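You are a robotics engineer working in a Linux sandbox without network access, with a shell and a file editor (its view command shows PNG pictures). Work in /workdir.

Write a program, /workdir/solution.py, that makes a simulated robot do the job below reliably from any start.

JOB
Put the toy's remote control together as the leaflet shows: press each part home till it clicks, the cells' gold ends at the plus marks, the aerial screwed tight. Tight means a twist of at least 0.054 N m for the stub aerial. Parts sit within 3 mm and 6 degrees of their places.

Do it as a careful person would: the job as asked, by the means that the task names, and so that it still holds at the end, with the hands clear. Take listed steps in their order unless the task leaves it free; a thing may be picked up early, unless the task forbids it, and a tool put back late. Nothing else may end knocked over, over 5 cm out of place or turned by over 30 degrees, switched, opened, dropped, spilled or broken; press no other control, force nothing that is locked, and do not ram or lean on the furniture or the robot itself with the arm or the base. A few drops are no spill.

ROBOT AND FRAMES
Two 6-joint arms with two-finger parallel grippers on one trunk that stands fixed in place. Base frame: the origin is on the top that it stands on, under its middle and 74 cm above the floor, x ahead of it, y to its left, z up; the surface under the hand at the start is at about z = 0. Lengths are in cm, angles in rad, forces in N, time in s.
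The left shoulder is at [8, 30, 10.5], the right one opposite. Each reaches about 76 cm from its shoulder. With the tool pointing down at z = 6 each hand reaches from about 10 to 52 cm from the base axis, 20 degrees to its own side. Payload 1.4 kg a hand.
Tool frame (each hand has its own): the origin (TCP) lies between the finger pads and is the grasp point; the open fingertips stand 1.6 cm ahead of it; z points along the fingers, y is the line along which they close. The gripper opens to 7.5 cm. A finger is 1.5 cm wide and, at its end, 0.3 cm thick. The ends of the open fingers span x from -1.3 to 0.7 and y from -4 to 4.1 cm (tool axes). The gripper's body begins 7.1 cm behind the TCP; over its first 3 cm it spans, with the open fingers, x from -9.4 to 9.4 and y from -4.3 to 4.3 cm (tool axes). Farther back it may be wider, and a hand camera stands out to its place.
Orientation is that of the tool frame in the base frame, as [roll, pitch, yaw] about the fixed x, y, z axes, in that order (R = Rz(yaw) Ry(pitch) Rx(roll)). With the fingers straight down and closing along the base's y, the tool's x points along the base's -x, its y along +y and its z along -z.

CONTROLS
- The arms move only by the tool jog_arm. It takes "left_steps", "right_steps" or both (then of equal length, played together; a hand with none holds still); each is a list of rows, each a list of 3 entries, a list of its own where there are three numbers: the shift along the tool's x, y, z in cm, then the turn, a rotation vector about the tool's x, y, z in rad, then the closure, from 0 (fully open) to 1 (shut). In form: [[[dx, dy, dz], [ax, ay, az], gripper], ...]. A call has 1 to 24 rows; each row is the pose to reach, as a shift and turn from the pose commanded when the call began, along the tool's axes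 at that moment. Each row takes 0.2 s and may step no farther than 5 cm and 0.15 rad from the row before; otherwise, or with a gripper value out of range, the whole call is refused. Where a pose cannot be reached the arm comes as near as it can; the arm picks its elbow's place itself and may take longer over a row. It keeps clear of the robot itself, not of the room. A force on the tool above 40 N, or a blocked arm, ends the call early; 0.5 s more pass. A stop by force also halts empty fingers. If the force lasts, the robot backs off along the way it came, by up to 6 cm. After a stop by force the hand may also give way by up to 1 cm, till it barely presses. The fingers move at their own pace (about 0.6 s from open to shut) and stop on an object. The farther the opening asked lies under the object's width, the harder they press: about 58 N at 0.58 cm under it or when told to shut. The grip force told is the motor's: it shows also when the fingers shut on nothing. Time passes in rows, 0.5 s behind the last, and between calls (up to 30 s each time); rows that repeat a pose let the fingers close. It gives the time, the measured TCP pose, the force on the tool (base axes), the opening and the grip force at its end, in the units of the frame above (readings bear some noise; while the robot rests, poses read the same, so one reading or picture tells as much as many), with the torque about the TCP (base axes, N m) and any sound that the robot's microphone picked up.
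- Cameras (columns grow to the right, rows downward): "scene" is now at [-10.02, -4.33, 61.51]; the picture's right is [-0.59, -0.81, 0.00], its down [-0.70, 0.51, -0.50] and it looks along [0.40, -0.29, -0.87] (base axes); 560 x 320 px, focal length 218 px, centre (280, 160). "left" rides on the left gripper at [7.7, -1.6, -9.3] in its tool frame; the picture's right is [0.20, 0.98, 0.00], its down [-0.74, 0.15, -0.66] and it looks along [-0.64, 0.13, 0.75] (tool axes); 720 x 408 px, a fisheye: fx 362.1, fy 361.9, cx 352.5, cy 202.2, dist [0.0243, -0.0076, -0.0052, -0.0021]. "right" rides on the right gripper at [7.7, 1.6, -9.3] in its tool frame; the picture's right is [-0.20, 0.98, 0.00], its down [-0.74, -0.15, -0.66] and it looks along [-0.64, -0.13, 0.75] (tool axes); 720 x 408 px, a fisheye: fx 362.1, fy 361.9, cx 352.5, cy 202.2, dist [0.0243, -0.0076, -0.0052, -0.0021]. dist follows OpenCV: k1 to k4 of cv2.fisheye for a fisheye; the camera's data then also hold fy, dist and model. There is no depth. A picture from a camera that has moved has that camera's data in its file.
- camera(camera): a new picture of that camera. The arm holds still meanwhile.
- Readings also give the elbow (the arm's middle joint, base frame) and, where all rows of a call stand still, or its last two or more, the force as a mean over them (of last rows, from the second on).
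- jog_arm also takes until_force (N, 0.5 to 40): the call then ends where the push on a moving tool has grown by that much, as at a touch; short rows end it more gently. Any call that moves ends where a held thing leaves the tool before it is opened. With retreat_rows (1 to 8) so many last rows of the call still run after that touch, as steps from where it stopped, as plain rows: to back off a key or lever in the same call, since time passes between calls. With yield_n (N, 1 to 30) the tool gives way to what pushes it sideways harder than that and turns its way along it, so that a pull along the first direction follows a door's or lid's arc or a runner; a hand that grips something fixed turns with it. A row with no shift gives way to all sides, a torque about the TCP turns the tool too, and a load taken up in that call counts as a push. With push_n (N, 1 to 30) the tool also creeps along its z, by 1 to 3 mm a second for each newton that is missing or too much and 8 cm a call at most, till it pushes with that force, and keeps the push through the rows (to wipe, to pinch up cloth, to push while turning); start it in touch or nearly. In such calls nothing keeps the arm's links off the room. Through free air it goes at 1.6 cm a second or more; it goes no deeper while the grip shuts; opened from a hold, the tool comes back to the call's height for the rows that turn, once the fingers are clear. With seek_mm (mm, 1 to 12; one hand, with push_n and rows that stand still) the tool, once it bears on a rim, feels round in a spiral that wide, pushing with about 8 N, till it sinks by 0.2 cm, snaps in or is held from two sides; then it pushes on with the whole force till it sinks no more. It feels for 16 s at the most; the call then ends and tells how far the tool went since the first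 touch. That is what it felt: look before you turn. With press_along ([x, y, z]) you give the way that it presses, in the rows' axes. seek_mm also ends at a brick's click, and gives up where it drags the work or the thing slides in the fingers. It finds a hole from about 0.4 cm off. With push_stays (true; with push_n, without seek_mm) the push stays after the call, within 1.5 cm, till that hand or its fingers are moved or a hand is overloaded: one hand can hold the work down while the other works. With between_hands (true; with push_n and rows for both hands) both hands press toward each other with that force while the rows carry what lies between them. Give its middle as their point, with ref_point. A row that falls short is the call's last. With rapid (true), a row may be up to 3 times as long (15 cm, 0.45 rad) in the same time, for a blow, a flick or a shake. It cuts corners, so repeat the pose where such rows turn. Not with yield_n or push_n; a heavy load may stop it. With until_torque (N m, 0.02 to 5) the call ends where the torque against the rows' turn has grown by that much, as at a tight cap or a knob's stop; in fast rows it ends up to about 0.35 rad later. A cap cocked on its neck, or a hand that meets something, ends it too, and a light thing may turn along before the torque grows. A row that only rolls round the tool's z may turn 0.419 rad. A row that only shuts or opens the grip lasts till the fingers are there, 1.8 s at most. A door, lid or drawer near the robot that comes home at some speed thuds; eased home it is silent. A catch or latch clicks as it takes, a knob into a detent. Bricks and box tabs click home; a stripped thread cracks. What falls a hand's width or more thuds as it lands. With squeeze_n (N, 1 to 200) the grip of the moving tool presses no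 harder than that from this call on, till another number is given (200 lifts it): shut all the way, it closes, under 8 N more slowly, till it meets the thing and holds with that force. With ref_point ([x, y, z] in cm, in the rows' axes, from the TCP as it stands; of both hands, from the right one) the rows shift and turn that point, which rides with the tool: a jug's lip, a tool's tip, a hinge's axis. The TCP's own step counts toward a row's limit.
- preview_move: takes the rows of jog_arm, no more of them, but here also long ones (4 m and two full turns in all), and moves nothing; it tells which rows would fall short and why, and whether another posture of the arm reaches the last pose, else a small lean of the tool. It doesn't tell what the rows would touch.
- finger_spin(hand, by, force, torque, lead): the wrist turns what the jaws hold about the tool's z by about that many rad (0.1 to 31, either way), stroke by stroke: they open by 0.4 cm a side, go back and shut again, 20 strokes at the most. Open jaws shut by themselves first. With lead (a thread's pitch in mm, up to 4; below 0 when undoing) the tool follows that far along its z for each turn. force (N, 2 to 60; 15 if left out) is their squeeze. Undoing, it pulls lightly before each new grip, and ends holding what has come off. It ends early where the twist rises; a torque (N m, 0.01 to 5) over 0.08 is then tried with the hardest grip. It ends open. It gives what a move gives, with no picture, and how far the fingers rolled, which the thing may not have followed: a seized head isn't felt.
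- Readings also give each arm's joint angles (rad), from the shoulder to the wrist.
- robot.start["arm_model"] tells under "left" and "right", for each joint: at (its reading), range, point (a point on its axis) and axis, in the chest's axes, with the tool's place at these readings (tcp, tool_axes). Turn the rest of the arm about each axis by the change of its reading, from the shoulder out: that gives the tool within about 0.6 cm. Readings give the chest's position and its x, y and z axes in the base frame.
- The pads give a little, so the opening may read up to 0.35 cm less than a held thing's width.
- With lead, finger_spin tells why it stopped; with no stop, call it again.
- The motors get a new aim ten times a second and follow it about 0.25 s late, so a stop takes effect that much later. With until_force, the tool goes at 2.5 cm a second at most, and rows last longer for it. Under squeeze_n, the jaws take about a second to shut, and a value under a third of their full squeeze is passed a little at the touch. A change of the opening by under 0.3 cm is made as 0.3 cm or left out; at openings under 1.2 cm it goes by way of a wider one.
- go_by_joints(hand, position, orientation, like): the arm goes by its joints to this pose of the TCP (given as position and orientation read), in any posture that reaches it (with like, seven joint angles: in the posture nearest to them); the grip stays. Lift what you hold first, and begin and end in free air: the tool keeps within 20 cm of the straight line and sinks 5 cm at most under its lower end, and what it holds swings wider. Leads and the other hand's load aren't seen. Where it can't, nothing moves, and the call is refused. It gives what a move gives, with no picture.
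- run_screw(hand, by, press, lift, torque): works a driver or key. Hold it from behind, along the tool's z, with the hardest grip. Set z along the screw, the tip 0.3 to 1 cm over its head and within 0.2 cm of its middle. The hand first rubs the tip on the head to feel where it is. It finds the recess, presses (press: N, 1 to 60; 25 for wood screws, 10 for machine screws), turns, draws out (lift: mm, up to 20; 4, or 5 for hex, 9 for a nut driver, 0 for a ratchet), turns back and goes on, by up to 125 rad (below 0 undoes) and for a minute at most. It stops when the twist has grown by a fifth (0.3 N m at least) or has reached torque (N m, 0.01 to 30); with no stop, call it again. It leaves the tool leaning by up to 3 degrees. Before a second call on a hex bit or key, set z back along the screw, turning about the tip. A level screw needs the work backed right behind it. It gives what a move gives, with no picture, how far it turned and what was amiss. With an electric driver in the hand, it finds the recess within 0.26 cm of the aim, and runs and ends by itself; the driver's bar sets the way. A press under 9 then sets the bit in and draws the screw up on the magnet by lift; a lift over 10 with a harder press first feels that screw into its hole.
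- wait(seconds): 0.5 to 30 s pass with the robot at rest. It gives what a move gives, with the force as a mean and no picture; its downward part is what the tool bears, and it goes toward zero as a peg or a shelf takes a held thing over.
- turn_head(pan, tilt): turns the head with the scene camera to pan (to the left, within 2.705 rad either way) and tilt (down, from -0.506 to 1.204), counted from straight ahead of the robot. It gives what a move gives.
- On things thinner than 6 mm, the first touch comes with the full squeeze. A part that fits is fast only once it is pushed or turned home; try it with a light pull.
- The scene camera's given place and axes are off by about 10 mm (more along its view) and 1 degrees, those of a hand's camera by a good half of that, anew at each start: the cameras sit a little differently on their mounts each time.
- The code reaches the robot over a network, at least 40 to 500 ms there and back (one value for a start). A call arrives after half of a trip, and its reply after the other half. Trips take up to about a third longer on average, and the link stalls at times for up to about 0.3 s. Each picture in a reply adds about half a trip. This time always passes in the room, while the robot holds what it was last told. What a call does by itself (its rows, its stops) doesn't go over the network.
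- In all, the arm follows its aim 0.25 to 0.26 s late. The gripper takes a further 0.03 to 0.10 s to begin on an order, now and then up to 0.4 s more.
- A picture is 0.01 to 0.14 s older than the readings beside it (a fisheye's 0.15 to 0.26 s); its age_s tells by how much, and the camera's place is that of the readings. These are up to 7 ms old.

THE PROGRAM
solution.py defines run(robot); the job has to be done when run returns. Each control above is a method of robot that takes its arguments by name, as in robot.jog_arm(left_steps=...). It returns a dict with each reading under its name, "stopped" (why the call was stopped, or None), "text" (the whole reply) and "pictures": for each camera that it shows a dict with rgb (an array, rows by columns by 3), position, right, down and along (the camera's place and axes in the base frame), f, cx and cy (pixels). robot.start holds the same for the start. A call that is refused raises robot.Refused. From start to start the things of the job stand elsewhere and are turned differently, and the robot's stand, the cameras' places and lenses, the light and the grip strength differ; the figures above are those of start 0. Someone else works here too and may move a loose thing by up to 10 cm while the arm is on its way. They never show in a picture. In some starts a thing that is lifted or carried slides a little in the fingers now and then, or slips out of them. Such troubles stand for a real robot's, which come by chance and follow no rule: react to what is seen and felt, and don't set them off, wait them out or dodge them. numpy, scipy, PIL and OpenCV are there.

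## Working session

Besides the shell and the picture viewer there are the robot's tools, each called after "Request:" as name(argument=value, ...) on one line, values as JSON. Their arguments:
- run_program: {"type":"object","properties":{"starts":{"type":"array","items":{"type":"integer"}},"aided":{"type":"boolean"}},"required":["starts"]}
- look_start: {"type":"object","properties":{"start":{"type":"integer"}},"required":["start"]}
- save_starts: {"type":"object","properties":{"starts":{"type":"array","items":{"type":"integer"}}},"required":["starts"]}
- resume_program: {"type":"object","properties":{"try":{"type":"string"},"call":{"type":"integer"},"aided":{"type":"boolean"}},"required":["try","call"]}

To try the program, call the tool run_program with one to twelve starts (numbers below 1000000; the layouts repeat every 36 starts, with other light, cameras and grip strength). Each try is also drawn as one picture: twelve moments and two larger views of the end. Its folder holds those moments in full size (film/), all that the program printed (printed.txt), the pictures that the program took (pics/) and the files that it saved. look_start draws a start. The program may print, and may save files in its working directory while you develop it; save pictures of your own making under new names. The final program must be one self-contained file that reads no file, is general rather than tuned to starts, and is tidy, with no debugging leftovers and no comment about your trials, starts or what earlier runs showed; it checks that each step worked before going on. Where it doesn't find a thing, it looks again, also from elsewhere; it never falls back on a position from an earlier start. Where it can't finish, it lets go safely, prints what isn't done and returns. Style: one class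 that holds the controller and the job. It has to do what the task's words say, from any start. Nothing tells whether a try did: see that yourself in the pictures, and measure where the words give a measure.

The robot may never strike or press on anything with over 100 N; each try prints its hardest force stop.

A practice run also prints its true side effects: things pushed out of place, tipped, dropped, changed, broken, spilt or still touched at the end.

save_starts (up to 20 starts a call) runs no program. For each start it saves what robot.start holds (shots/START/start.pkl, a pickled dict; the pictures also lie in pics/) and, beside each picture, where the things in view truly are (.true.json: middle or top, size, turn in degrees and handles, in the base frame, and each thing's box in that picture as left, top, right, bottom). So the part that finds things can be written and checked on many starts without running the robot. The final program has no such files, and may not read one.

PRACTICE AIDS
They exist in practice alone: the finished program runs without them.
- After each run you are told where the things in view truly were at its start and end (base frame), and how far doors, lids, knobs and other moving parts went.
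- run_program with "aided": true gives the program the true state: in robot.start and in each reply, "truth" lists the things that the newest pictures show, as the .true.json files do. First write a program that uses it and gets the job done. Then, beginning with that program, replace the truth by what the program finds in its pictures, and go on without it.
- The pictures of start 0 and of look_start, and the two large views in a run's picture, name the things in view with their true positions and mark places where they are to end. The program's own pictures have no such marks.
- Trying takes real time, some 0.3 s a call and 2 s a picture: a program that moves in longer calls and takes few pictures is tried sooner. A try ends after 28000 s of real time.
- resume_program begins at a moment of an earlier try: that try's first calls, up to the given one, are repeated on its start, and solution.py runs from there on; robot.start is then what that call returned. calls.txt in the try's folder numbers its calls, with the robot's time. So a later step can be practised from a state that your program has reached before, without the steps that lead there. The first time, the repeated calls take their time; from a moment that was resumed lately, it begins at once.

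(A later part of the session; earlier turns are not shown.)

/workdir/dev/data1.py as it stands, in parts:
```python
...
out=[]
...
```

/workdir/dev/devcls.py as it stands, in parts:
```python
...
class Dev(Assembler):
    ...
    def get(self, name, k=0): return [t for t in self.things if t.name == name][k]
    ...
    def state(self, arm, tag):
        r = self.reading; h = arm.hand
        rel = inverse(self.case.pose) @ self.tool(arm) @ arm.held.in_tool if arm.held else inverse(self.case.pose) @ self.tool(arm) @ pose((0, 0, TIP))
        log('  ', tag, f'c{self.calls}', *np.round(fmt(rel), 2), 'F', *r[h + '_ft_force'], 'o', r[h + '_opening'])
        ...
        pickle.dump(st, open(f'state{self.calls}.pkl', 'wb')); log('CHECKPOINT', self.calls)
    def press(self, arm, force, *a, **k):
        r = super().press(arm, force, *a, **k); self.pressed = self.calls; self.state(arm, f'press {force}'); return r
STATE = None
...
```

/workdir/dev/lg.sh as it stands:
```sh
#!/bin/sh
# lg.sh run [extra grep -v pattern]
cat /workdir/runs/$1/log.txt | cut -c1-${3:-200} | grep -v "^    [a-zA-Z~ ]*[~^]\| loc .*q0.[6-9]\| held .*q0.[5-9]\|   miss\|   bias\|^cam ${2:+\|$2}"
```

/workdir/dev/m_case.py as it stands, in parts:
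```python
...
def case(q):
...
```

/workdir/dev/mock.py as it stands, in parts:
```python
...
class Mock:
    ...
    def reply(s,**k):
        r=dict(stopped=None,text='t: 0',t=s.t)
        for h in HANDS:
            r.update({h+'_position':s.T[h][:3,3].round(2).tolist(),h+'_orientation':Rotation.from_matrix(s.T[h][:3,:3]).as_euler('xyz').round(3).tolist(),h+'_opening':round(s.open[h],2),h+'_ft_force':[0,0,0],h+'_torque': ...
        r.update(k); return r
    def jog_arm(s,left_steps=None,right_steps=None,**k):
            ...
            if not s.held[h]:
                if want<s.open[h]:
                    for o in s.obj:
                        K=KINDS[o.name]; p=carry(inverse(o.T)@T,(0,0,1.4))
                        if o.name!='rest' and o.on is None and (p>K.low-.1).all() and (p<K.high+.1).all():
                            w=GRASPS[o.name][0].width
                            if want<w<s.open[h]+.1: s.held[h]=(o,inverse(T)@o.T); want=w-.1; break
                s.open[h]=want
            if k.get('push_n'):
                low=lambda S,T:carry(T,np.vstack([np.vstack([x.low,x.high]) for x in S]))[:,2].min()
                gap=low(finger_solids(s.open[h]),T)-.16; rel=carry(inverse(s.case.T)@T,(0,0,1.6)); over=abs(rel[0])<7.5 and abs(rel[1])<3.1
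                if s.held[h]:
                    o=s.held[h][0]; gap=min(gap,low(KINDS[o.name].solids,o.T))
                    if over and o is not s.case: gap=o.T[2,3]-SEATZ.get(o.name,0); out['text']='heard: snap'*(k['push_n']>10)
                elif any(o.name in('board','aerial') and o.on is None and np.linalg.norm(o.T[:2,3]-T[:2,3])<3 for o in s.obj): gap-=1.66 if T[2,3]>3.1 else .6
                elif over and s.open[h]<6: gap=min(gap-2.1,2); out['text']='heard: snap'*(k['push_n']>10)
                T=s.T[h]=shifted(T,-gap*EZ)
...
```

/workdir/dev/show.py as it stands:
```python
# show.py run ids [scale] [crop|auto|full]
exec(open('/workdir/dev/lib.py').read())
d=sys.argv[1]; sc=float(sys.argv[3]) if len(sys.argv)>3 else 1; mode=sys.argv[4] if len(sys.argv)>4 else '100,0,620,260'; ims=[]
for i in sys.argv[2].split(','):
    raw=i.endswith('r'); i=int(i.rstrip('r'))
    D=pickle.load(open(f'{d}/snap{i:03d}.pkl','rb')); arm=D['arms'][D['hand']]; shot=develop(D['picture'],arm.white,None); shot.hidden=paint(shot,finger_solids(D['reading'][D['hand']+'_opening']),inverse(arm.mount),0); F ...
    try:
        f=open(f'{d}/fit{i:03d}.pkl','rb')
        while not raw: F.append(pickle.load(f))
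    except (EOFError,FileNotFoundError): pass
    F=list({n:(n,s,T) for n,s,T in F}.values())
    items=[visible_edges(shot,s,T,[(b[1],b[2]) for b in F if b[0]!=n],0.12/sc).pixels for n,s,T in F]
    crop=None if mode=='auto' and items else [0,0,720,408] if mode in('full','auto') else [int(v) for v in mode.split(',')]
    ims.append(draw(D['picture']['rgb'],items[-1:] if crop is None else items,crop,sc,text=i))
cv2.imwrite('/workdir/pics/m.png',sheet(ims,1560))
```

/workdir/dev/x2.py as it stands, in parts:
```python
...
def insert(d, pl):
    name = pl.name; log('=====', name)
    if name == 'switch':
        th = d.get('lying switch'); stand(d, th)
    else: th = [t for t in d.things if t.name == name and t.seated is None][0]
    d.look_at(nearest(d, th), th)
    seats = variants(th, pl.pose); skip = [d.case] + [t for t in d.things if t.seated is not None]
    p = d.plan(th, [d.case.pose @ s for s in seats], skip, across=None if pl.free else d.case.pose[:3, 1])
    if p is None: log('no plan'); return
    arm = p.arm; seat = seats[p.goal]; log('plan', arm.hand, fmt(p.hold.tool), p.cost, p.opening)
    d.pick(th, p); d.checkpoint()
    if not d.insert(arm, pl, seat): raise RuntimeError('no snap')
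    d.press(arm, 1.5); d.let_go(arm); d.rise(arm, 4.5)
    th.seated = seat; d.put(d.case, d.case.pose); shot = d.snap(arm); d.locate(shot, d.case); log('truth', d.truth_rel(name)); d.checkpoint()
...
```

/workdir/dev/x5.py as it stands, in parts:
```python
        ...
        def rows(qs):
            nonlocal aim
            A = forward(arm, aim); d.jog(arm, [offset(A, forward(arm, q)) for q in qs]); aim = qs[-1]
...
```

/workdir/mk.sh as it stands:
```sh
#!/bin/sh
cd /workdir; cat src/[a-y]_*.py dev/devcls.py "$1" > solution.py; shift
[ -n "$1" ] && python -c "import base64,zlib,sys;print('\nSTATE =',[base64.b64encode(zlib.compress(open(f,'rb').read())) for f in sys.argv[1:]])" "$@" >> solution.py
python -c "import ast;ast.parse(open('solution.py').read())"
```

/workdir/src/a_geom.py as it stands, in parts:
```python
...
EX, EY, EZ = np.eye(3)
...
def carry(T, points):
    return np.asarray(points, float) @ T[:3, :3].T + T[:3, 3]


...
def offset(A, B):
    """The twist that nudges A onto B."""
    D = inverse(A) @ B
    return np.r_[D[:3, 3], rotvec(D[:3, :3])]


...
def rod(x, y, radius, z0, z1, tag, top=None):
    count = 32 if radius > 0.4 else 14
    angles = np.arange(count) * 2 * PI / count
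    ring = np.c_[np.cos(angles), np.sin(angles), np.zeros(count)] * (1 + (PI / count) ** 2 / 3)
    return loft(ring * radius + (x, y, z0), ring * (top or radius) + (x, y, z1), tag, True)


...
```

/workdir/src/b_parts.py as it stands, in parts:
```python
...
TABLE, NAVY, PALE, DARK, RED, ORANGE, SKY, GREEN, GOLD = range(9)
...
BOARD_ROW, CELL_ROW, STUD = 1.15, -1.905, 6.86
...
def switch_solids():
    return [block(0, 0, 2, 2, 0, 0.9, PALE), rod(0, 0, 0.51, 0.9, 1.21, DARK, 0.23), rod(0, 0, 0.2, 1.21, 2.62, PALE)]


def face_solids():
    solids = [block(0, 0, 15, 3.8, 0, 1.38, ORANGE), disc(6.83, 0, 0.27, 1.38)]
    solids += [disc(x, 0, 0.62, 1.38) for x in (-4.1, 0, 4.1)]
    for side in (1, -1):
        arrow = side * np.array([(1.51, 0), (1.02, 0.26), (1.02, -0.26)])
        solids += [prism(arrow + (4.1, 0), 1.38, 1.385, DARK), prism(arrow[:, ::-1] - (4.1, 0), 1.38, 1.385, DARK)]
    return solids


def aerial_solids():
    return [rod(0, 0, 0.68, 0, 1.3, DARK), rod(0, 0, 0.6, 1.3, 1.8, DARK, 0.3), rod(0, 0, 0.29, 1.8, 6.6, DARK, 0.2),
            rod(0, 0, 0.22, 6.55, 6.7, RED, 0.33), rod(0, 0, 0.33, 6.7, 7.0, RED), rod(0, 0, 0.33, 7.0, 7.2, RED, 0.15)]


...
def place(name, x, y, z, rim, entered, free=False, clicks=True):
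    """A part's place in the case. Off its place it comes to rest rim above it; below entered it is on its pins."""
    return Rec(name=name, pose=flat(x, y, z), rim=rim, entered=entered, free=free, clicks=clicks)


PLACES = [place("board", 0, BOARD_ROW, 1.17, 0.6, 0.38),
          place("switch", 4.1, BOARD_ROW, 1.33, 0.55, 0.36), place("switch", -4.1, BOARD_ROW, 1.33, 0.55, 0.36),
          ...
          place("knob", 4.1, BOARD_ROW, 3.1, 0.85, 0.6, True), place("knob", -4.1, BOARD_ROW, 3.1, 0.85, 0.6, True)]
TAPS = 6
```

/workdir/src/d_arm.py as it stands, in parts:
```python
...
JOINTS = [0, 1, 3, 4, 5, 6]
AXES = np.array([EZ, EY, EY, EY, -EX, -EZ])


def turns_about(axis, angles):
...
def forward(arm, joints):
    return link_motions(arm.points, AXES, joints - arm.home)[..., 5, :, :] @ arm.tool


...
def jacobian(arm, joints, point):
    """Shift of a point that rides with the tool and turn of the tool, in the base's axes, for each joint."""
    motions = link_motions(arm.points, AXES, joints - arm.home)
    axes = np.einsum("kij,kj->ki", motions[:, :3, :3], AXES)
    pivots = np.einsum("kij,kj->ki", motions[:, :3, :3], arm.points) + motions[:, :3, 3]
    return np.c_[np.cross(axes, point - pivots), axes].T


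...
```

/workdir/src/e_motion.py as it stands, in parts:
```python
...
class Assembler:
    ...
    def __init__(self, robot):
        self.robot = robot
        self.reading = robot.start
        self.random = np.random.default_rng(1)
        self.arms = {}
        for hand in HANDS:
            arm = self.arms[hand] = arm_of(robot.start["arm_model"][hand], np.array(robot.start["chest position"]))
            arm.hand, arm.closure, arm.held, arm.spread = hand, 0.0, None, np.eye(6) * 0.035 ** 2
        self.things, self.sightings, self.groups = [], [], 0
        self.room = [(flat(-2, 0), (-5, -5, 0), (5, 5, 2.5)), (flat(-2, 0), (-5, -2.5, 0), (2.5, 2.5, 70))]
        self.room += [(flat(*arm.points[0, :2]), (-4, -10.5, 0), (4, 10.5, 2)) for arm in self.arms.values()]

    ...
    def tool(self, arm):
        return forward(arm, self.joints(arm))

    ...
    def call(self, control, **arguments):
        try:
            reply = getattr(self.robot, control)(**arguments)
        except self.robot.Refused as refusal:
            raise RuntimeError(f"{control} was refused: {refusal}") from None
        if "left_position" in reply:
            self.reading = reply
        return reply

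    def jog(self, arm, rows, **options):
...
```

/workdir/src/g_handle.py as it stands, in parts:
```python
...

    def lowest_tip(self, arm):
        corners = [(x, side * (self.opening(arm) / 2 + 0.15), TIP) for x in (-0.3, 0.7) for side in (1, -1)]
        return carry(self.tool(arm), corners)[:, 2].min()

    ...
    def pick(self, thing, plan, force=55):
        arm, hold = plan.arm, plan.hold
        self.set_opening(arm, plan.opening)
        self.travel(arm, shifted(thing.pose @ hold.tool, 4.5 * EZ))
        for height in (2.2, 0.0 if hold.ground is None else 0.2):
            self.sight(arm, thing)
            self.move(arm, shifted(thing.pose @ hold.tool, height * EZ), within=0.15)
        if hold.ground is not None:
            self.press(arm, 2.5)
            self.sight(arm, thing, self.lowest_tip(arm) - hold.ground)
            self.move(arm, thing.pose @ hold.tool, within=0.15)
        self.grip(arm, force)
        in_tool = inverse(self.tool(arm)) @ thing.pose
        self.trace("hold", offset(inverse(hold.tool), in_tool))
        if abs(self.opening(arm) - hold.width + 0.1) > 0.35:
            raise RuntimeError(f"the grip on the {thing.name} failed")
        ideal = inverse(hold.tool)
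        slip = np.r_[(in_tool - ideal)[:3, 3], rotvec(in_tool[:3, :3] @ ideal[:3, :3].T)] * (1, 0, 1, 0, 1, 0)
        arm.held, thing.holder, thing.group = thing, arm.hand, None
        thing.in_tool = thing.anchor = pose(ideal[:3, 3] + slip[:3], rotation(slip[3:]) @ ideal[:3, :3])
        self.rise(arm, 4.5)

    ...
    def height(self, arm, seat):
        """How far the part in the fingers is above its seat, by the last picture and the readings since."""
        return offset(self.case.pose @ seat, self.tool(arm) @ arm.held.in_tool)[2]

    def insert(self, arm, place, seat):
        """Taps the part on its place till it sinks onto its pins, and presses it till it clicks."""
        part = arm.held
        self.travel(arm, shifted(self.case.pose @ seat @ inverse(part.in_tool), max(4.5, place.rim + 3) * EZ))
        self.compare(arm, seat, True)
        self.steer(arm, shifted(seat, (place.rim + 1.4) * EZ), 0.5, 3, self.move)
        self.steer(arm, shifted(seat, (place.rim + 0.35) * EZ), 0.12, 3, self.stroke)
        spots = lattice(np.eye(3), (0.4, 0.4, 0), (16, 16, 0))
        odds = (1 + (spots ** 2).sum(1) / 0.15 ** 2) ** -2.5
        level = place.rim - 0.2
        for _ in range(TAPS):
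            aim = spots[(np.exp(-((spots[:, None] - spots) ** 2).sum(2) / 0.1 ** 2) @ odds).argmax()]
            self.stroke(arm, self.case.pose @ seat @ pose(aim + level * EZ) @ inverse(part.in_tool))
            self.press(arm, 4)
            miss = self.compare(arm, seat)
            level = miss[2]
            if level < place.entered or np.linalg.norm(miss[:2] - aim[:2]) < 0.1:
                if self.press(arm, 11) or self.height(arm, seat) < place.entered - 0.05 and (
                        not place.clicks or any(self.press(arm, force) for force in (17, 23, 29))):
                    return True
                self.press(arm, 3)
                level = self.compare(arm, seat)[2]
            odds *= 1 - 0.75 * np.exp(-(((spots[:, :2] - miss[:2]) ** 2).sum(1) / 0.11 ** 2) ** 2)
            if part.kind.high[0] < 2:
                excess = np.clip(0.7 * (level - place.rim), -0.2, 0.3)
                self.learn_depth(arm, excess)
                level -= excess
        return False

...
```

```bash
cd /workdir && python - <<'EOF'
def sub(f,a,b):
    s=open(f).read(); assert a in s,(f,a); open(f,'w').write(s.replace(a,b))
sub('src/d_arm.py','AXES = np.array([EZ, EY, EY, EY, -EX, -EZ])\n','AXES = np.array([EZ, EY, EY, EY, -EX, -EZ])\nSTIFFNESS = np.array([8000, 8000, 8000, 1000, 1000, 1000])  # N cm per rad\n')
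sub('src/e_motion.py','''            self.reading = reply
''','''            self.reading = reply
            self.clicks += "snap" in reply["text"] or "click" in reply["text"]
''')
sub('src/e_motion.py','self.things, self.sightings, self.groups = [], [], 0','self.things, self.sightings, self.groups, self.clicks = [], [], 0, 0')
s=open('src/g_handle.py').read()
a=s.index('    def press(self'); b=s.index('    def lowest_tip')
s=s[:a]+'''    def touch(self, arm, force=2.5, rows=6):
        """Creeps straight down till the tool bears with that force."""
        self.jog(arm, [np.zeros(6)] * rows, push_n=force, press_along=(-self.tool(arm)[2, :3]).tolist())

    def press(self, arm, point, forces):
        """Presses down at a point that is in touch, harder and harder till something clicks, and eases off again.

        Each joint is aimed as far beyond its place as the force will bend it, so that the push stays straight.
        """
        joints, clicks, load = self.joints(arm), self.clicks, 0
        give = -jacobian(arm, joints, point)[2] / STIFFNESS
        for force in (*forces, 0):
            if force == 0 or self.clicks == clicks:
                poses = forward(arm, joints - arm.bias + np.outer(np.r_[np.linspace(load, force, 5), force, force], give))
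                if self.jog(arm, [offset(poses[0], row) for row in poses[1:]])["stopped"]:
                    break
                load = force
        return self.clicks > clicks

'''+s[b:]
s=s.replace('self.press(arm, 2.5)','self.touch(arm)').replace('self.press(arm, 4)','self.touch(arm, 3.5)')
s=s.replace('''                if self.press(arm, 11) or self.height(arm, seat) < place.entered - 0.05 and (
                        not place.clicks or any(self.press(arm, force) for force in (17, 23, 29))):
                    return True
                self.press(arm, 3)
''','''                point = carry(self.case.pose @ seat, (0, 0, 0))
                if self.press(arm, point, [8]) or self.height(arm, seat) < place.entered and (
                        not place.clicks or self.press(arm, point, PUSHES)):
                    return True
''')
open('src/g_handle.py','w').write(s)
sub('src/b_parts.py','TAPS = 6','TAPS = 6\nPUSHES = (12, 17, 22, 27, 31)')
sub('dev/devcls.py','''    def press(self, arm, force, *a, **k):
        r = super().press(arm, force, *a, **k); self.pressed = self.calls; self.state(arm, f'press {force}'); return r''','''    def touch(self, arm, *a, **k):
        r = super().touch(arm, *a, **k); self.pressed = self.calls; self.state(arm, f'touch'); return r
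    def press(self, arm, *a, **k):
        self.pressing = True; r = super().press(arm, *a, **k); self.pressing = False; self.pressed = self.calls; return r
    pressing = False; clicks = 0
    def jog(self, arm, *a, **k):
        r = super().jog(arm, *a, **k)
        if self.pressing: self.state(arm, 'press')
        return r''')
sub('dev/x2.py','d.press(arm, 1.5); d.let_go','d.let_go')
sub('dev/mock.py','''            if k.get('push_n'):''','''            if not k and len(rows)==6 and rows[-1]==rows[-2]==rows[-3] and T[2,3]<T0[2,3]-1.5: out['text']='heard: snap'
            if k.get('push_n'):''')
EOF
head -3 runs/023_start61/calls.txt; tail -2 runs/023_start61/calls.txt; ls runs/023_start61/state*; ./mk.sh dev/x2.py; export OMP_NUM_THREADS=1; python dev/mock.py 25 | tail -3;  grep "=====\|ERR\|Error" /tmp/mock/25/log.txt;  ./mk.sh dev/x2.py runs/023_start61/state215.pkl
```

```text
1 3.0 s jog_arm
2 3.1 s camera
3 7.4 s jog_arm
276 430.8 s jog_arm
277 431.0 s camera
runs/023_start61/state198.pkl
runs/023_start61/state215.pkl
runs/023_start61/state233.pkl
mock 25 done in 40 s; robot time 262
===== board
===== switch
===== switch
===== button
===== module
===== face cover
===== knob
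===== knob
```

Request:
resume_program(try="023_start61", call=215, aided=true)

```text
start 61: the program ran to its end; ended at 616 s after 190 calls; force stops 0; side effects: none; picture: runs/025_start61/film.png
truly, at the start (base frame, cm): remote control case middle [32.3, 6.2, 1.7], turned -4.0 degrees; horn button middle [37.1, -27.5, 0.9], turned -15.0 degrees; battery cell middle [16.2, 31.4, 0.7], turned -97.0 degrees; battery cell middle [23.2, 28.0, 0.7], turned -129.0 degrees; circuit board middle [39.9, 28.1, 2.0], turned -86.0 degrees; lever switch middle [26.0, -36.6, 1.0], turned 26.0 degrees; lever switch middle [45.4, -3.3, 1.0], turned -114.0 degrees; radio module middle [16.6, -20.1, 0.5], turned 58.0 degrees; face cover middle [17.8, -0.4, 0.7], turned -85.0 degrees; lever knob middle [28.5, -1.9, 0.6], turned -68.0 degrees; lever knob middle [37.9, -17.6, 0.6], turned 11.0 degrees; stub aerial middle [34.2, 21.0, 4.2], turned -86.0 degrees; battery cover middle [39.4, -9.2, 0.6], turned -175.0 degrees; parts rest middle [36.8, 26.9, 0.8], turned -86.0 degrees; remote control leaflet middle [60.9, -6.9, 13.3], turned -89.0 degrees
truly, at the end (base frame, cm): remote control case middle [32.5, 6.2, 1.7], turned -4.0 degrees; horn button middle [32.5, 7.3, 2.2], turned 69.0 degrees; battery cell middle [16.2, 31.4, 0.7], turned -97.0 degrees; battery cell middle [23.2, 28.0, 0.7], turned -129.0 degrees; lever switch middle [36.6, 7.1, 2.7], turned -93.0 degrees; lever switch middle [28.4, 7.6, 2.7], turned -93.0 degrees; face cover middle [32.5, 7.4, 1.9], turned -4.0 degrees; lever knob middle [36.6, 7.1, 3.9], turned 18.0 degrees; lever knob middle [28.4, 7.7, 3.9], turned 151.0 degrees; stub aerial middle [34.2, 21.0,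 4.2], turned -86.0 degrees; battery cover middle [39.4, -9.2, 0.6], turned -175.0 degrees; parts rest middle [36.8, 26.9, 0.8], turned -86.0 degrees; remote control leaflet middle [60.9, -6.9, 13.3], turned -89.0 degrees; core pin holder middle [31.0, 76.5, 1.0], turned -90.0 degrees
```

```bash
cd /workdir && dev/lg.sh 025_start61 "floor\|hold\|grip" 150 | sed 's/ case \[.*//' | head -90
```

```text
===== module
plan right [0.67, 0.0, 1.91, 180.0, -22.92, 180.0] 1.8182681502580302 4.2
   touch c226 -14.3 -27.58 0.36 -179.61 -23.21 -118.32 F 1.1 1.0 4.0 o 4.22
CHECKPOINT 235
   touch c244 -1.86 1.17 1.32 0.08 0.23 179.91 F -0.8 1.1 3.6 o 2.52
   TAP c245 -1.92 1.21 1.32 0.28 -0.45 179.95 F -0.8 1.1 3.6 o 2.52
      truth [([-1.89, 1.17, 1.9], [1.5, 2.4], -180, 1)]
   press c246 -2.07 1.19 1.1 0.27 -0.67 179.95 F -0.6 0.5 10.2 o 2.52
   press c247 -1.89 1.23 1.33 0.1 -0.03 179.93 F -0.6 -0.5 2.5 o 2.52
   press c248 -2.11 1.13 1.01 0.64 -0.7 179.97 F -0.9 -0.5 14.0 o 2.52
   !! 249 None ['heard: snap']
   press c249 -2.21 1.02 0.8 1.0 -1.01 -179.96 F -1.1 -0.3 18.6 o 2.52
   press c250 -1.88 1.17 1.21 0.42 -0.05 179.8 F -1.0 0.0 2.7 o 2.52
truth [([-1.99, 1.16, 1.8], [1.4, 2.3], -180, 0)]
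CHECKPOINT 255
===== face cover
plan left [0.05, 0.0, 2.3, 180.0, 0.0, 180.0] 0.0 5.4
   touch c267 -14.37 -7.87 0.1 179.11 0.69 98.89 F -0.7 -1.0 3.9 o 5.4
CHECKPOINT 275
   touch c285 -0.11 1.18 1.74 -0.04 0.16 0.05 F 1.7 -1.0 2.9 o 3.74
   TAP c286 -0.12 1.19 1.75 -0.26 0.43 0.1 F 1.7 -1.0 2.9 o 3.74
      truth [([-0.08, 1.2, 2.5], [1.6, 3.3], 0, 1)]
   touch c288 -0.04 1.2 1.36 -0.15 0.2 -0.02 F 0.6 -0.8 3.9 o 3.74
   TAP c289 -0.04 1.2 1.37 0.16 0.41 -0.09 F 0.6 -0.8 3.9 o 3.74
      truth [([0.02, 1.2, 2.1], [1.3, 2.9], 0, 1)]
   press c290 0.03 1.28 1.25 0.84 -0.02 -0.1 F 0.3 0.4 11.5 o 3.74
   press c291 0.02 1.26 1.37 0.67 -0.01 -0.1 F 0.1 -0.3 3.4 o 3.74
   press c292 0.01 1.31 1.17 0.95 -0.02 -0.1 F 0.8 -0.7 13.9 o 3.74
   press c293 0.02 1.33 1.09 1.07 -0.03 -0.11 F -0.3 0.3 18.3 o 3.74
   !! 294 None ['heard: snap']
   press c294 0.05 1.38 0.94 1.18 -0.03 -0.05 F -0.4 0.0 22.7 o 3.74
   press c295 -0.02 1.32 1.22 0.73 0.04 0.01 F -0.4 1.3 1.7 o 3.74
truth [([0.02, 1.2, 1.9], [1.2, 2.7], 0, 0)]
CHECKPOINT 300
===== knob
plan left [0.04, 0.02, 1.9, 180.0, 0.0, -150.0] 0.0 3.1
   touch c314 -3.18 -8.6 -0.1 179.85 0.98 124.11 F 1.6 -1.4 3.3 o 3.15
CHECKPOINT 323
   touch c335 4.08 1.2 3.78 0.23 0.09 0.16 F 0.5 -0.2 3.4 o 1.37
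   TAP c336 4.05 1.18 3.79 -0.26 -0.07 -0.04 F 0.5 -0.2 3.4 o 1.37
      truth [([3.93, 1.08, 4.7], [4.1, 5.3], 22, 1)]
   press c337 4.08 1.25 3.65 -0.16 -0.27 -0.27 F -0.3 0.9 10.4 o 1.37
   press c338 4.03 1.19 3.78 -0.36 -0.25 -0.27 F -0.4 1.7 2.0 o 1.37
   TAP c339 4.04 1.15 3.8 -0.22 -0.11 -0.1 F -0.4 1.7 2.0 o 1.37
      truth [([3.93, 1.08, 4.7], [4.1, 5.3], 22, 1)]
   touch c341 4.11 1.06 3.92 -0.07 0.1 -0.1 F 1.5 -1.0 4.4 o 1.37
   TAP c342 4.06 1.08 3.86 -0.76 0.55 -0.23 F 1.5 -1.0 4.4 o 1.37
      truth [([4.04, 0.98, 4.7], [4.0, 5.3], 22, 1)]
   press c343 4.04 1.12 3.7 -0.55 0.53 -0.17 F -0.9 0.1 10.8 o 1.37
   press c344 4.01 1.04 3.83 -0.86 0.5 -0.18 F -0.9 0.2 2.0 o 1.37
   TAP c345 4.06 1.07 3.86 -1.12 0.8 -0.17 F -0.9 0.2 2.0 o 1.37
      truth [([4.04, 0.98, 4.7], [4.1, 5.3], 22, 1)]
   touch c347 4.16 1.22 3.23 0.22 0.14 -0.09 F 0.5 -0.2 4.1 o 1.37
   TAP c348 4.15 1.24 3.24 -0.17 0.83 -0.0 F 0.5 -0.2 4.1 o 1.37
      truth [([4.13, 1.19, 4.0], [3.4, 4.6], 22, 2)]
   !! 349 None ['heard: snap']
   press c349 4.16 1.31 3.03 0.04 0.68 0.0 F 0.5 0.4 10.6 o 1.37
   press c350 4.14 1.26 3.14 -0.23 0.67 -0.0 F -0.6 0.3 1.1 o 1.37
truth [([4.13, 1.19, 3.9], [3.3, 4.5], 22, 0)]
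CHECKPOINT 355
===== knob
plan right [0.04, 0.02, 1.9, 180.0, 0.0, -150.0] 0.2623567027275684 3.1
   touch c366 7.07 -23.38 -0.13 -178.97 0.91 -142.71 F 0.0 0.3 2.9 o 3.18
CHECKPOINT 375
 held 96 knob (True,) q0.42 s0.45 n30 d [0.02, -0.04, 0.14] [1.1, 16.3, 0.0] open 1.37
 held 97 knob (True,) q0.40 s0.41 n34 d [0.01, -0.03, 0.13] [1.4, 15.7, -0.1] open 1.37
 held 98 knob (True,) q0.47 s0.53 n35 d [0.03, -0.03, 0.11] [1.1, 15.3, 0.1] open 1.37
   touch c388 -4.02 1.11 3.73 -0.41 -0.22 149.94 F 0.3 -0.3 3.4 o 1.37
   TAP c389 -4.03 1.12 3.75 -0.24 -0.03 149.99 F 0.3 -0.3 3.4 o 1.37
      truth [([4.13, 1.19, 3.9], [3.3, 4.5], 22, 0), ([-3.79, 1.14, 4.7], [4.1, 5.3], 155, 1)]
   press c390 -4.18 1.11 3.6 -0.16 -0.19 150.16 F 0.4 -0.2 9.5 o 1.37
   press c391 -4.04 1.11 3.78 -0.5 -0.03 150.05 F 0.0 0.5 2.8 o 1.37
   TAP c392 -4.03 1.13 3.75 -0.56 0.0 150.08 F 0.0 0.5 2.8 o 1.37
      truth [([4.13, 1.19, 3.9], [3.3, 4.5], 22, 0), ([-3.79, 1.14, 4.7], [4.0, 5.3], 155, 1)]
   touch c394 -4.01 1.12 3.84 0.04 0.11 149.78 F -0.6 0.1 3.0 o 1.37
   TAP c395 -3.93 1.04 3.88 -0.07 0.63 149.71 F -0.6 0.1 3.0 o 1.37
      truth [([4.13, 1.19, 3.9], [3.3, 4.5], 22, 0), ([-3.78, 1.04, 4.7], [4.1, 5.3], 155, 1)]
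   touch c397 -4.22 1.17 3.26 0.2 0.06 150.05 F -0.2 0.3 4.1 o 1.37
   TAP c398 -4.17 1.16 3.23 0.04 0.51 149.94 F -0.2 0.3 4.1 o 1.37
      truth [([4.03, 1.18, 3.9], [3.3, 4.5], 22, 0), ([-4.09, 1.22, 4.0], [3.4, 4.6], 155, 0)]
   !! 399 None ['heard: snap']
   press c399 -4.27 1.11 2.99 0.09 0.28 150.0 F 0.4 0.7 10.7 o 1.37
   press c400 -4.18 1.13 3.13 -0.11 0.43 149.89 F -0.3 0.7 2.7 o 1.37
truth [([4.03, 1.18, 3.9], [3.3, 4.5], 22, 0), ([-4.19, 1.21, 3.9], [3.3, 4.5], 155, 0)]
CHECKPOINT 405
```

```bash
cd /workdir && grep -n "knob" runs/025_start61/log.txt | grep "loc\|held" | cut -c1-150 | head -40; grep "floor\|hold" runs/025_start61/log.txt; python dev/show.py runs/025_start61 80,81,83,86,93,94,96,99 3.2 290,20,410,170
```

```text
88: loc 75 c303 r knob q0.92 s0.66 n114 [28.37, -1.55, -0.35, 0.03, 0.29, -89.27]
90: loc 76 c307 l knob q0.94 s0.72 n141 [28.5, -1.88, -0.09, 0.41, -0.37, -87.34]
91: loc 77 c309 l knob q0.93 s0.69 n158 [28.51, -1.94, -0.12, 0.34, -0.38, -89.38]
93: loc 78 c315 l knob q0.66 s0.64 n145 [28.46, -1.88, 0.06, 0.59, -0.65, -88.32]
99: held 79 knob () q0.83 s0.76 n81 d [-0.08, 0.04, 0.05] [-0.4, 0.4, 0.0] open 1.37
102: held 80 knob () q0.72 s0.65 n71 d [0.01, -0.01, -0.01] [0.2, 0.4, -0.1] open 1.37
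105: held 81 knob () q0.59 s0.61 n61 d [0.01, 0.02, -0.01] [0.1, 0.0, -0.0] open 1.37
108: held 82 knob () q0.69 s0.57 n74 d [0.0, -0.02, 0.01] [-0.0, 0.3, 0.1] open 1.37
111: held 83 knob () q0.64 s0.56 n72 d [-0.0, 0.0, -0.0] [0.1, -0.3, -0.0] open 1.37
112: held 83 knob (True,) q0.62 s0.56 n68 d [-0.05, 0.0, 0.08] [-0.5, 0.3, 0.1] open 1.37
116: held 84 knob () q0.61 s0.43 n60 d [0.01, 0.0, -0.01] [0.1, 0.2, -0.0] open 1.37
123: held 85 knob () q0.65 s0.41 n71 d [0.01, -0.01, -0.0] [-0.0, 0.0, -0.0] open 1.37
129: held 86 knob () q0.56 s0.46 n67 d [-0.02, 0.01, 0.03] [0.1, 0.7, 0.0] open 1.37
136: held 87 knob () q0.62 s0.43 n71 d [0.02, -0.01, -0.01] [-0.1, 0.3, -0.0] open 1.37
142: held 88 knob () q0.63 s0.27 n62 d [-0.01, 0.01, 0.02] [0.2, 0.8, -0.0] open 1.37
153: loc 90 c357 r knob q0.94 s0.72 n112 [38.05, -17.37, -0.34, 0.18, -0.2, 4.09]
155: loc 91 c360 r knob q0.95 s0.70 n137 [37.85, -17.42, -0.27, 0.05, -0.12, -15.07]
156: loc 92 c363 r knob q0.87 s0.67 n153 [37.96, -17.41, -0.29, 0.08, -0.14, 2.47]
158: loc 93 c367 r knob q0.65 s0.57 n142 [37.93, -17.47, -0.25, 0.51, -0.09, -3.42]
164: held 94 knob () q0.71 s0.85 n62 d [-0.08, -0.03, -0.01] [0.1, 0.3, -0.0] open 1.37
167: held 95 knob () q0.60 s0.65 n60 d [0.0, 0.0, -0.0] [-0.1, -0.2, 0.0] open 1.37
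170: held 96 knob () q0.54 s0.44 n57 d [-0.0, -0.01, 0.01] [-0.0, 0.5, -0.0] open 1.37
171: held 96 knob (True,) q0.42 s0.45 n30 d [0.02, -0.04, 0.14] [1.1, 16.3, 0.0] open 1.37
174: held 97 knob () q0.59 s0.35 n66 d [-0.0, 0.0, -0.01] [-0.0, -0.1, -0.0] open 1.37
175: held 97 knob (True,) q0.40 s0.41 n34 d [0.01, -0.03, 0.13] [1.4, 15.7, -0.1] open 1.37
178: held 98 knob () q0.64 s0.51 n66 d [-0.0, -0.0, 0.0] [0.1, -0.0, 0.0] open 1.37
179: held 98 knob (True,) q0.47 s0.53 n35 d [0.03, -0.03, 0.11] [1.1, 15.3, 0.1] open 1.37
183: held 99 knob () q0.67 s0.34 n69 d [0.01, 0.0, -0.01] [-0.2, -0.1, 0.0] open 1.37
190: held 100 knob () q0.66 s0.33 n69 d [-0.01, -0.0, 0.0] [0.0, -0.0, -0.1] open 1.37
196: held 101 knob () q0.63 s0.26 n67 d [0.01, -0.01, 0.01] [-0.1, 0.7, 0.0] open 1.37
202: held 102 knob () q0.76 s0.25 n71 d [-0.0, -0.0, 0.01] [-0.1, 0.3, 0.0] open 1.37
   floor 0.19 size-based z -0.13 dist 12.6
   hold [-0.11, -0.04, -0.1] [-0.0, -0.2, -0.2]
   floor 0.16 size-based z 0.06 dist 11.9
   hold [0.02, 0.01, 0.02] [0.0, -0.1, 0.1]
   floor 0.07 size-based z -0.09 dist 11.8
   hold [-0.0, 0.03, -0.02] [-0.0, 0.0, 0.0]
   floor -0.24 size-based z -0.08 dist 12.3
   hold [0.23, 0.04, 0.08] [0.1, -0.5, 0.2]
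```

View /workdir/pics/m.png

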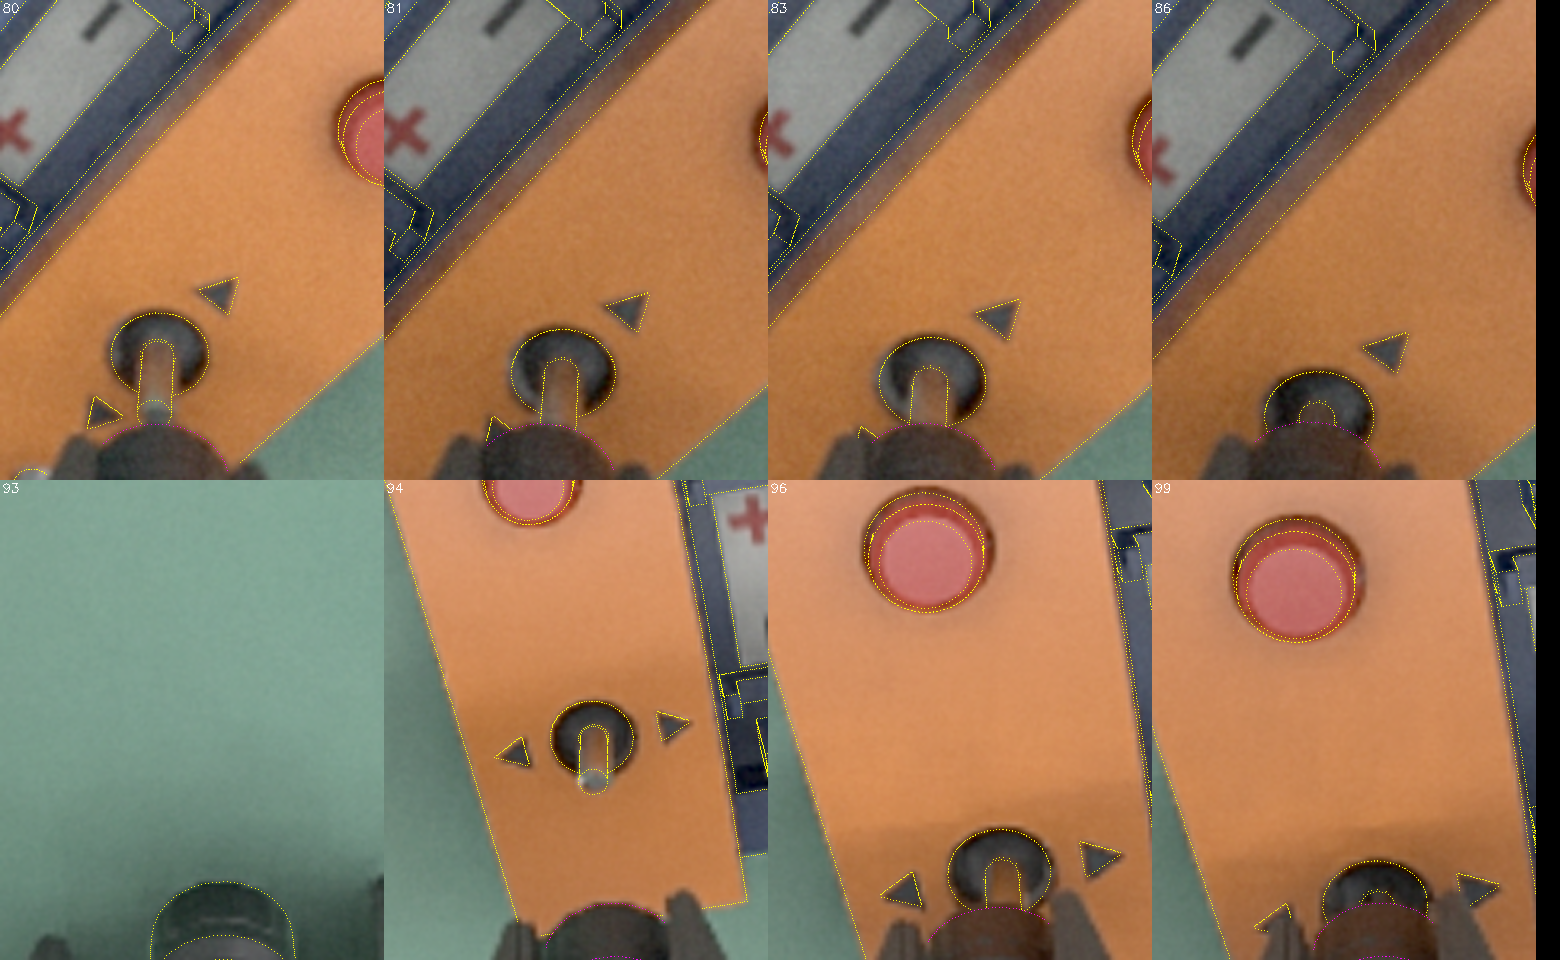

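```bash
cd /workdir && python - <<'EOF'
import json,glob,collections,pickle
S=collections.defaultdict(collections.Counter)
for f in glob.glob('shots/*/pics/*.true.json'):
    for t in json.load(open(f))['things']:
        S[t['name']][(tuple(t.get('size',())),tuple(t.get('foot_top_z',())),t['centre'][2],t.get('tilt'))]+=1
for n,c in S.items():
    if sum(c.values())>30: print(n,c.most_common(4))
print(t)
D=pickle.load(open('runs/025_start61/snap103.pkl','rb'))
for t in D['truth']: print(t)
EOF
```

```text
remote control case [(((15.0, 6.2, 3.4), (0.0, 3.4), 1.7, 0), 108)]
horn button [(((1.7, 1.6, 1.8), (0.0, 1.8), 0.9, 0), 81)]
battery cell [(((5.0, 1.4, 1.4), (0.0, 1.4), 0.7, 0), 162), (((5.0, 1.4, 1.4), (0.6, 2.0), 1.3, 0), 18), (((5.0, 1.4, 1.4), (0.5, 2.1), 1.3, 11), 9), (((5.0, 1.4, 1.4), (0.3, 2.3), 1.3, 124), 3)]
circuit board [(((12.2, 2.9, 1.1), (1.5, 2.6), 2.0, 0), 108)]
lever switch [(((2.0, 2.0, 2.7), (0.0, 2.0), 1.0, 90), 207)]
radio module [(((1.3, 2.6, 0.9), (0.0, 0.9), 0.5, 0), 102)]
face cover [(((15.0, 3.8, 1.4), (0.0, 1.4), 0.7, 0), 108)]
stub aerial [(((1.4, 1.4, 7.2), (0.6, 7.8), 4.2, 0), 108)]
battery cover [(((15.0, 2.4, 1.2), (0.0, 1.2), 0.6, 0), 108)]
parts rest [(((16.0, 12.4, 1.5), (0.0, 1.5), 0.8, 0), 108)]
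remote control leaflet [(((42.0, 19.3, 26.5), (0.0, 26.5), 13.3, 0), 108)]
core pin holder [(((7.2, 7.2, 2.0), (0.0, 2.0), 1.0, 0), 66)]
lever knob [(((1.5, 1.5, 1.2), (0.0, 1.2), 0.6, 0), 174)]
{'name': 'remote control leaflet', 'centre': [52.9, 2.5, 13.3], 'size': [42.0, 19.3, 26.5], 'yaw': -94.0, 'tilt': 0, 'foot_top_z': [0.0, 26.5], 'box': [-46, -11, 302, 610]}
{'name': 'remote control case', 'centre': [32.5, 6.2, 1.7], 'size': [15.0, 6.2, 3.4], 'yaw': -4.0, 'tilt': 0, 'foot_top_z': [0.0, 3.4]}
{'name': 'horn button', 'centre': [32.5, 7.3, 2.2], 'size': [1.7, 1.6, 1.8], 'yaw': 69.0, 'tilt': 0, 'foot_top_z': [1.4, 3.1]}
{'name': 'battery cell', 'centre': [16.2, 31.4, 0.7], 'size': [5.0, 1.4, 1.4], 'yaw': -97.0, 'tilt': 0, 'foot_top_z': [0.0, 1.4]}
{'name': 'battery cell', 'centre': [23.2, 28.0, 0.7], 'size': [5.0, 1.4, 1.4], 'yaw': -129.0, 'tilt': 0, 'foot_top_z': [0.0, 1.4]}
{'name': 'circuit board', 'centre': [32.5, 7.4, 1.7], 'size': [12.2, 2.9, 1.1], 'yaw': -4.0, 'tilt': 0, 'foot_top_z': [1.2, 2.3]}
{'name': 'lever switch', 'centre': [36.6, 7.1, 2.7], 'size': [2.0, 2.0, 2.7], 'yaw': -93.0, 'tilt': 0, 'foot_top_z': [1.4, 4.1]}
{'name': 'lever switch', 'centre': [28.4, 7.6, 2.7], 'size': [2.0, 2.0, 2.7], 'yaw': -93.0, 'tilt': 0, 'foot_top_z': [1.4, 4.1]}
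{'name': 'radio module', 'centre': [30.6, 7.5, 1.8], 'size': [1.3, 2.6, 0.9], 'yaw': 176.0, 'tilt': 0, 'foot_top_z': [1.4, 2.3]}
{'name': 'face cover', 'centre': [32.5, 7.4, 1.9], 'size': [15.0, 3.8, 1.4], 'yaw': -4.0, 'tilt': 0, 'foot_top_z': [1.2, 2.7]}
{'name': 'lever knob', 'centre': [36.6, 7.1, 3.9], 'size': [1.5, 1.5, 1.2], 'yaw': 18.0, 'tilt': 0, 'foot_top_z': [3.3, 4.5]}
{'name': 'lever knob', 'centre': [28.4, 7.7, 3.9], 'size': [1.5, 1.5, 1.2], 'yaw': 151.0, 'tilt': 0, 'foot_top_z': [3.3, 4.5]}
{'name': 'stub aerial', 'centre': [34.2, 21.0, 4.2], 'size': [1.4, 1.4, 7.2], 'yaw': -86.0, 'tilt': 0, 'foot_top_z': [0.6, 7.8]}
{'name': 'battery cover', 'centre': [39.4, -9.2, 0.6], 'size': [15.0, 2.4, 1.2], 'yaw': -175.0, 'tilt': 0, 'foot_top_z': [0.0, 1.2]}
{'name': 'parts rest', 'centre': [36.8, 26.9, 0.8], 'size': [16.0, 12.4, 1.5], 'yaw': -86.0, 'tilt': 0, 'foot_top_z': [0.0, 1.5]}
{'name': 'remote control leaflet', 'centre': [60.9, -6.9, 13.3], 'size': [42.0, 19.3, 26.5], 'yaw': -89.0, 'tilt': 0, 'foot_top_z': [0.0, 26.5]}
{'name': 'core pin holder', 'centre': [31.0, 76.5, 1.0], 'size': [7.2, 7.2, 2.0], 'yaw': -90.0, 'tilt': 0, 'foot_top_z': [0.0, 2.0]}
```

```bash
cd /workdir && python - <<'EOF'
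def sub(f,a,b):
    s=open(f).read(); assert a in s,(f,a); open(f,'w').write(s.replace(a,b))
s=open('src/b_parts.py').read()
a=s.index('PLACES = ['); b=s.index('TAPS =')
s=s[:a]+'''PLACES = [place("board", 0, BOARD_ROW, 1.2, 0.57, 0.35),
          place("switch", 4.1, BOARD_ROW, 1.36, 0.54, 0.33), place("switch", -4.1, BOARD_ROW, 1.36, 0.54, 0.33),
          place("button", 0, BOARD_ROW, 1.36, 0.5, 0.25, clicks=False), place("module", -1.9, BOARD_ROW, 1.36, 0.54, 0.33),
          place("face cover", 0, 1.18, 1.2, 2.2, 0.35),
          place("knob", 4.1, BOARD_ROW, 3.26, 0.8, 0.45, True), place("knob", -4.1, BOARD_ROW, 3.26, 0.8, 0.45, True)]
'''+s[b:]
a=s.index('def face_solids'); b=s.index('def aerial_solids')
s=s[:a]+s[a:b].replace('1.385','1.445').replace('1.38','1.44')+s[b:]
s=s.replace('rod(0, 0, 0.2, 1.21, 2.62, PALE)','rod(0, 0, 0.2, 1.21, 2.66, PALE)')
open('src/b_parts.py','w').write(s)
EOF
ls runs/008_start25 | tr '\n' ' ' | head -c 2500; cat dev/pick.py dev/mont.py
```

```text
calls.txt film film.png pics printed.txt snap000_right_g.pkl snap001_left_g.pkl snap002_right_g.pkl snap003_left_g.pkl snap004_right_g.pkl snap005_left_g.pkl snap006_right_remote-control-case.pkl snap007_right_remote-control-case.pkl snap008_right_remote-control-case.pkl snap009_right_remote-control-case.pkl snap010_right_remote-control-case.pkl snap011_right_remote-control-case.pkl snap012_right_remote-control-case.pkl snap013_right_horn-button.pkl snap014_right_horn-button.pkl snap015_right_lever-switch.pkl snap016_right_lever-switch.pkl snap017_right_face-cover.pkl snap018_right_face-cover.pkl snap019_right_face-cover.pkl snap020_right_face-cover.pkl snap021_right_lever-knob.pkl snap022_right_lever-knob.pkl snap023_right_lever-knob.pkl snap024_right_lever-knob.pkl snap025_right_battery-cover.pkl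 snap026_right_battery-cover.pkl snap027_right_battery-cover.pkl snap028_right_battery-cover.pkl snap029_left_remote-control-case.pkl snap030_left_remote-control-case.pkl snap031_left_remote-control-case.pkl snap032_left_remote-control-case.pkl snap033_left_remote-control-case.pkl snap034_left_remote-control-case.pkl snap035_left_remote-control-case.pkl snap036_left_remote-control-case.pkl snap037_left_battery-cell.pkl snap038_left_battery-cell.pkl snap039_left_circuit-board.pkl snap040_left_circuit-board.pkl snap041_left_circuit-board.pkl snap042_left_face-cover.pkl snap043_left_face-cover.pkl snap044_left_face-cover.pkl snap045_left_face-cover.pkl snap046_left_stub-aerial.pkl snap047_left_stub-aerial.pkl snap048_left_parts-rest.pkl snap049_left_parts-rest.pkl snap050_left_parts-rest.pkl snap051_left_parts-rest.pkl solution.py import pickle,glob,cv2,numpy as np,sys
sys.path.insert(0,'/workdir/dev')
def load(d,i):
    f=glob.glob(f'{d}/snap{int(i):03d}*pkl')[0]
    D=pickle.load(open(f,'rb'))
    return D,list(D['r']['pictures'].values())[0]
def proj(p,X):
    r=np.hypot(X[...,0],X[...,1])+1e-12; th=np.arctan2(r,X[...,2]); k=p['dist']; t2=th*th
    td=th*(1+t2*(k[0]+t2*(k[1]+t2*(k[2]+t2*k[3]))))
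    return np.stack([p['f']*td*X[...,0]/r+p['cx'],p['fy']*td*X[...,1]/r+p['cy']],-1)
import pickle,glob,cv2,numpy as np,sys
# mont.py dir out ids [crop x0,y0,x1,y1] [scale] [cols]
d,out,ids=sys.argv[1:4]
crop=[int(v) for v in sys.argv[4].split(',')] if len(sys.argv)>4 else [0,0,720,408]
sc=float(sys.argv[5]) if len(sys.argv)>5 else 1; cols=int(sys.argv[6]) if len(sys.argv)>6 else 2
ims=[]
for i in ids.split(','):
    f=glob.glob(f'{d}/snap{int(i):03d}*pkl')[0]
    p=list(pickle.load(open(f,'rb'))['r']['pictures'].values())[0]
    im=p['rgb'][crop[1]:crop[3],crop[0]:crop[2],::-1]
    im=(255*(im/255.)**0.65).astype(np.uint8)
    im=cv2.resize(im,None,fx=sc,fy=sc,interpolation=cv2.INTER_CUBIC); cv2.putText(im,i,(4,16),0,0.6,(0,255,255)); ims.append(im)
while len(ims)%cols: ims.append(ims[0]*0)
cv2.imwrite(f'pics/{out}.png',np.vstack([np.hstack(ims[k:k+cols]) for k in range(0,len(ims),cols)]))
```

```bash
cd /workdir && python dev/mont.py runs/008_start25 m 46,47,48,49,50,37 60,0,660,340 1.3 2
```

```text
(no output)
```

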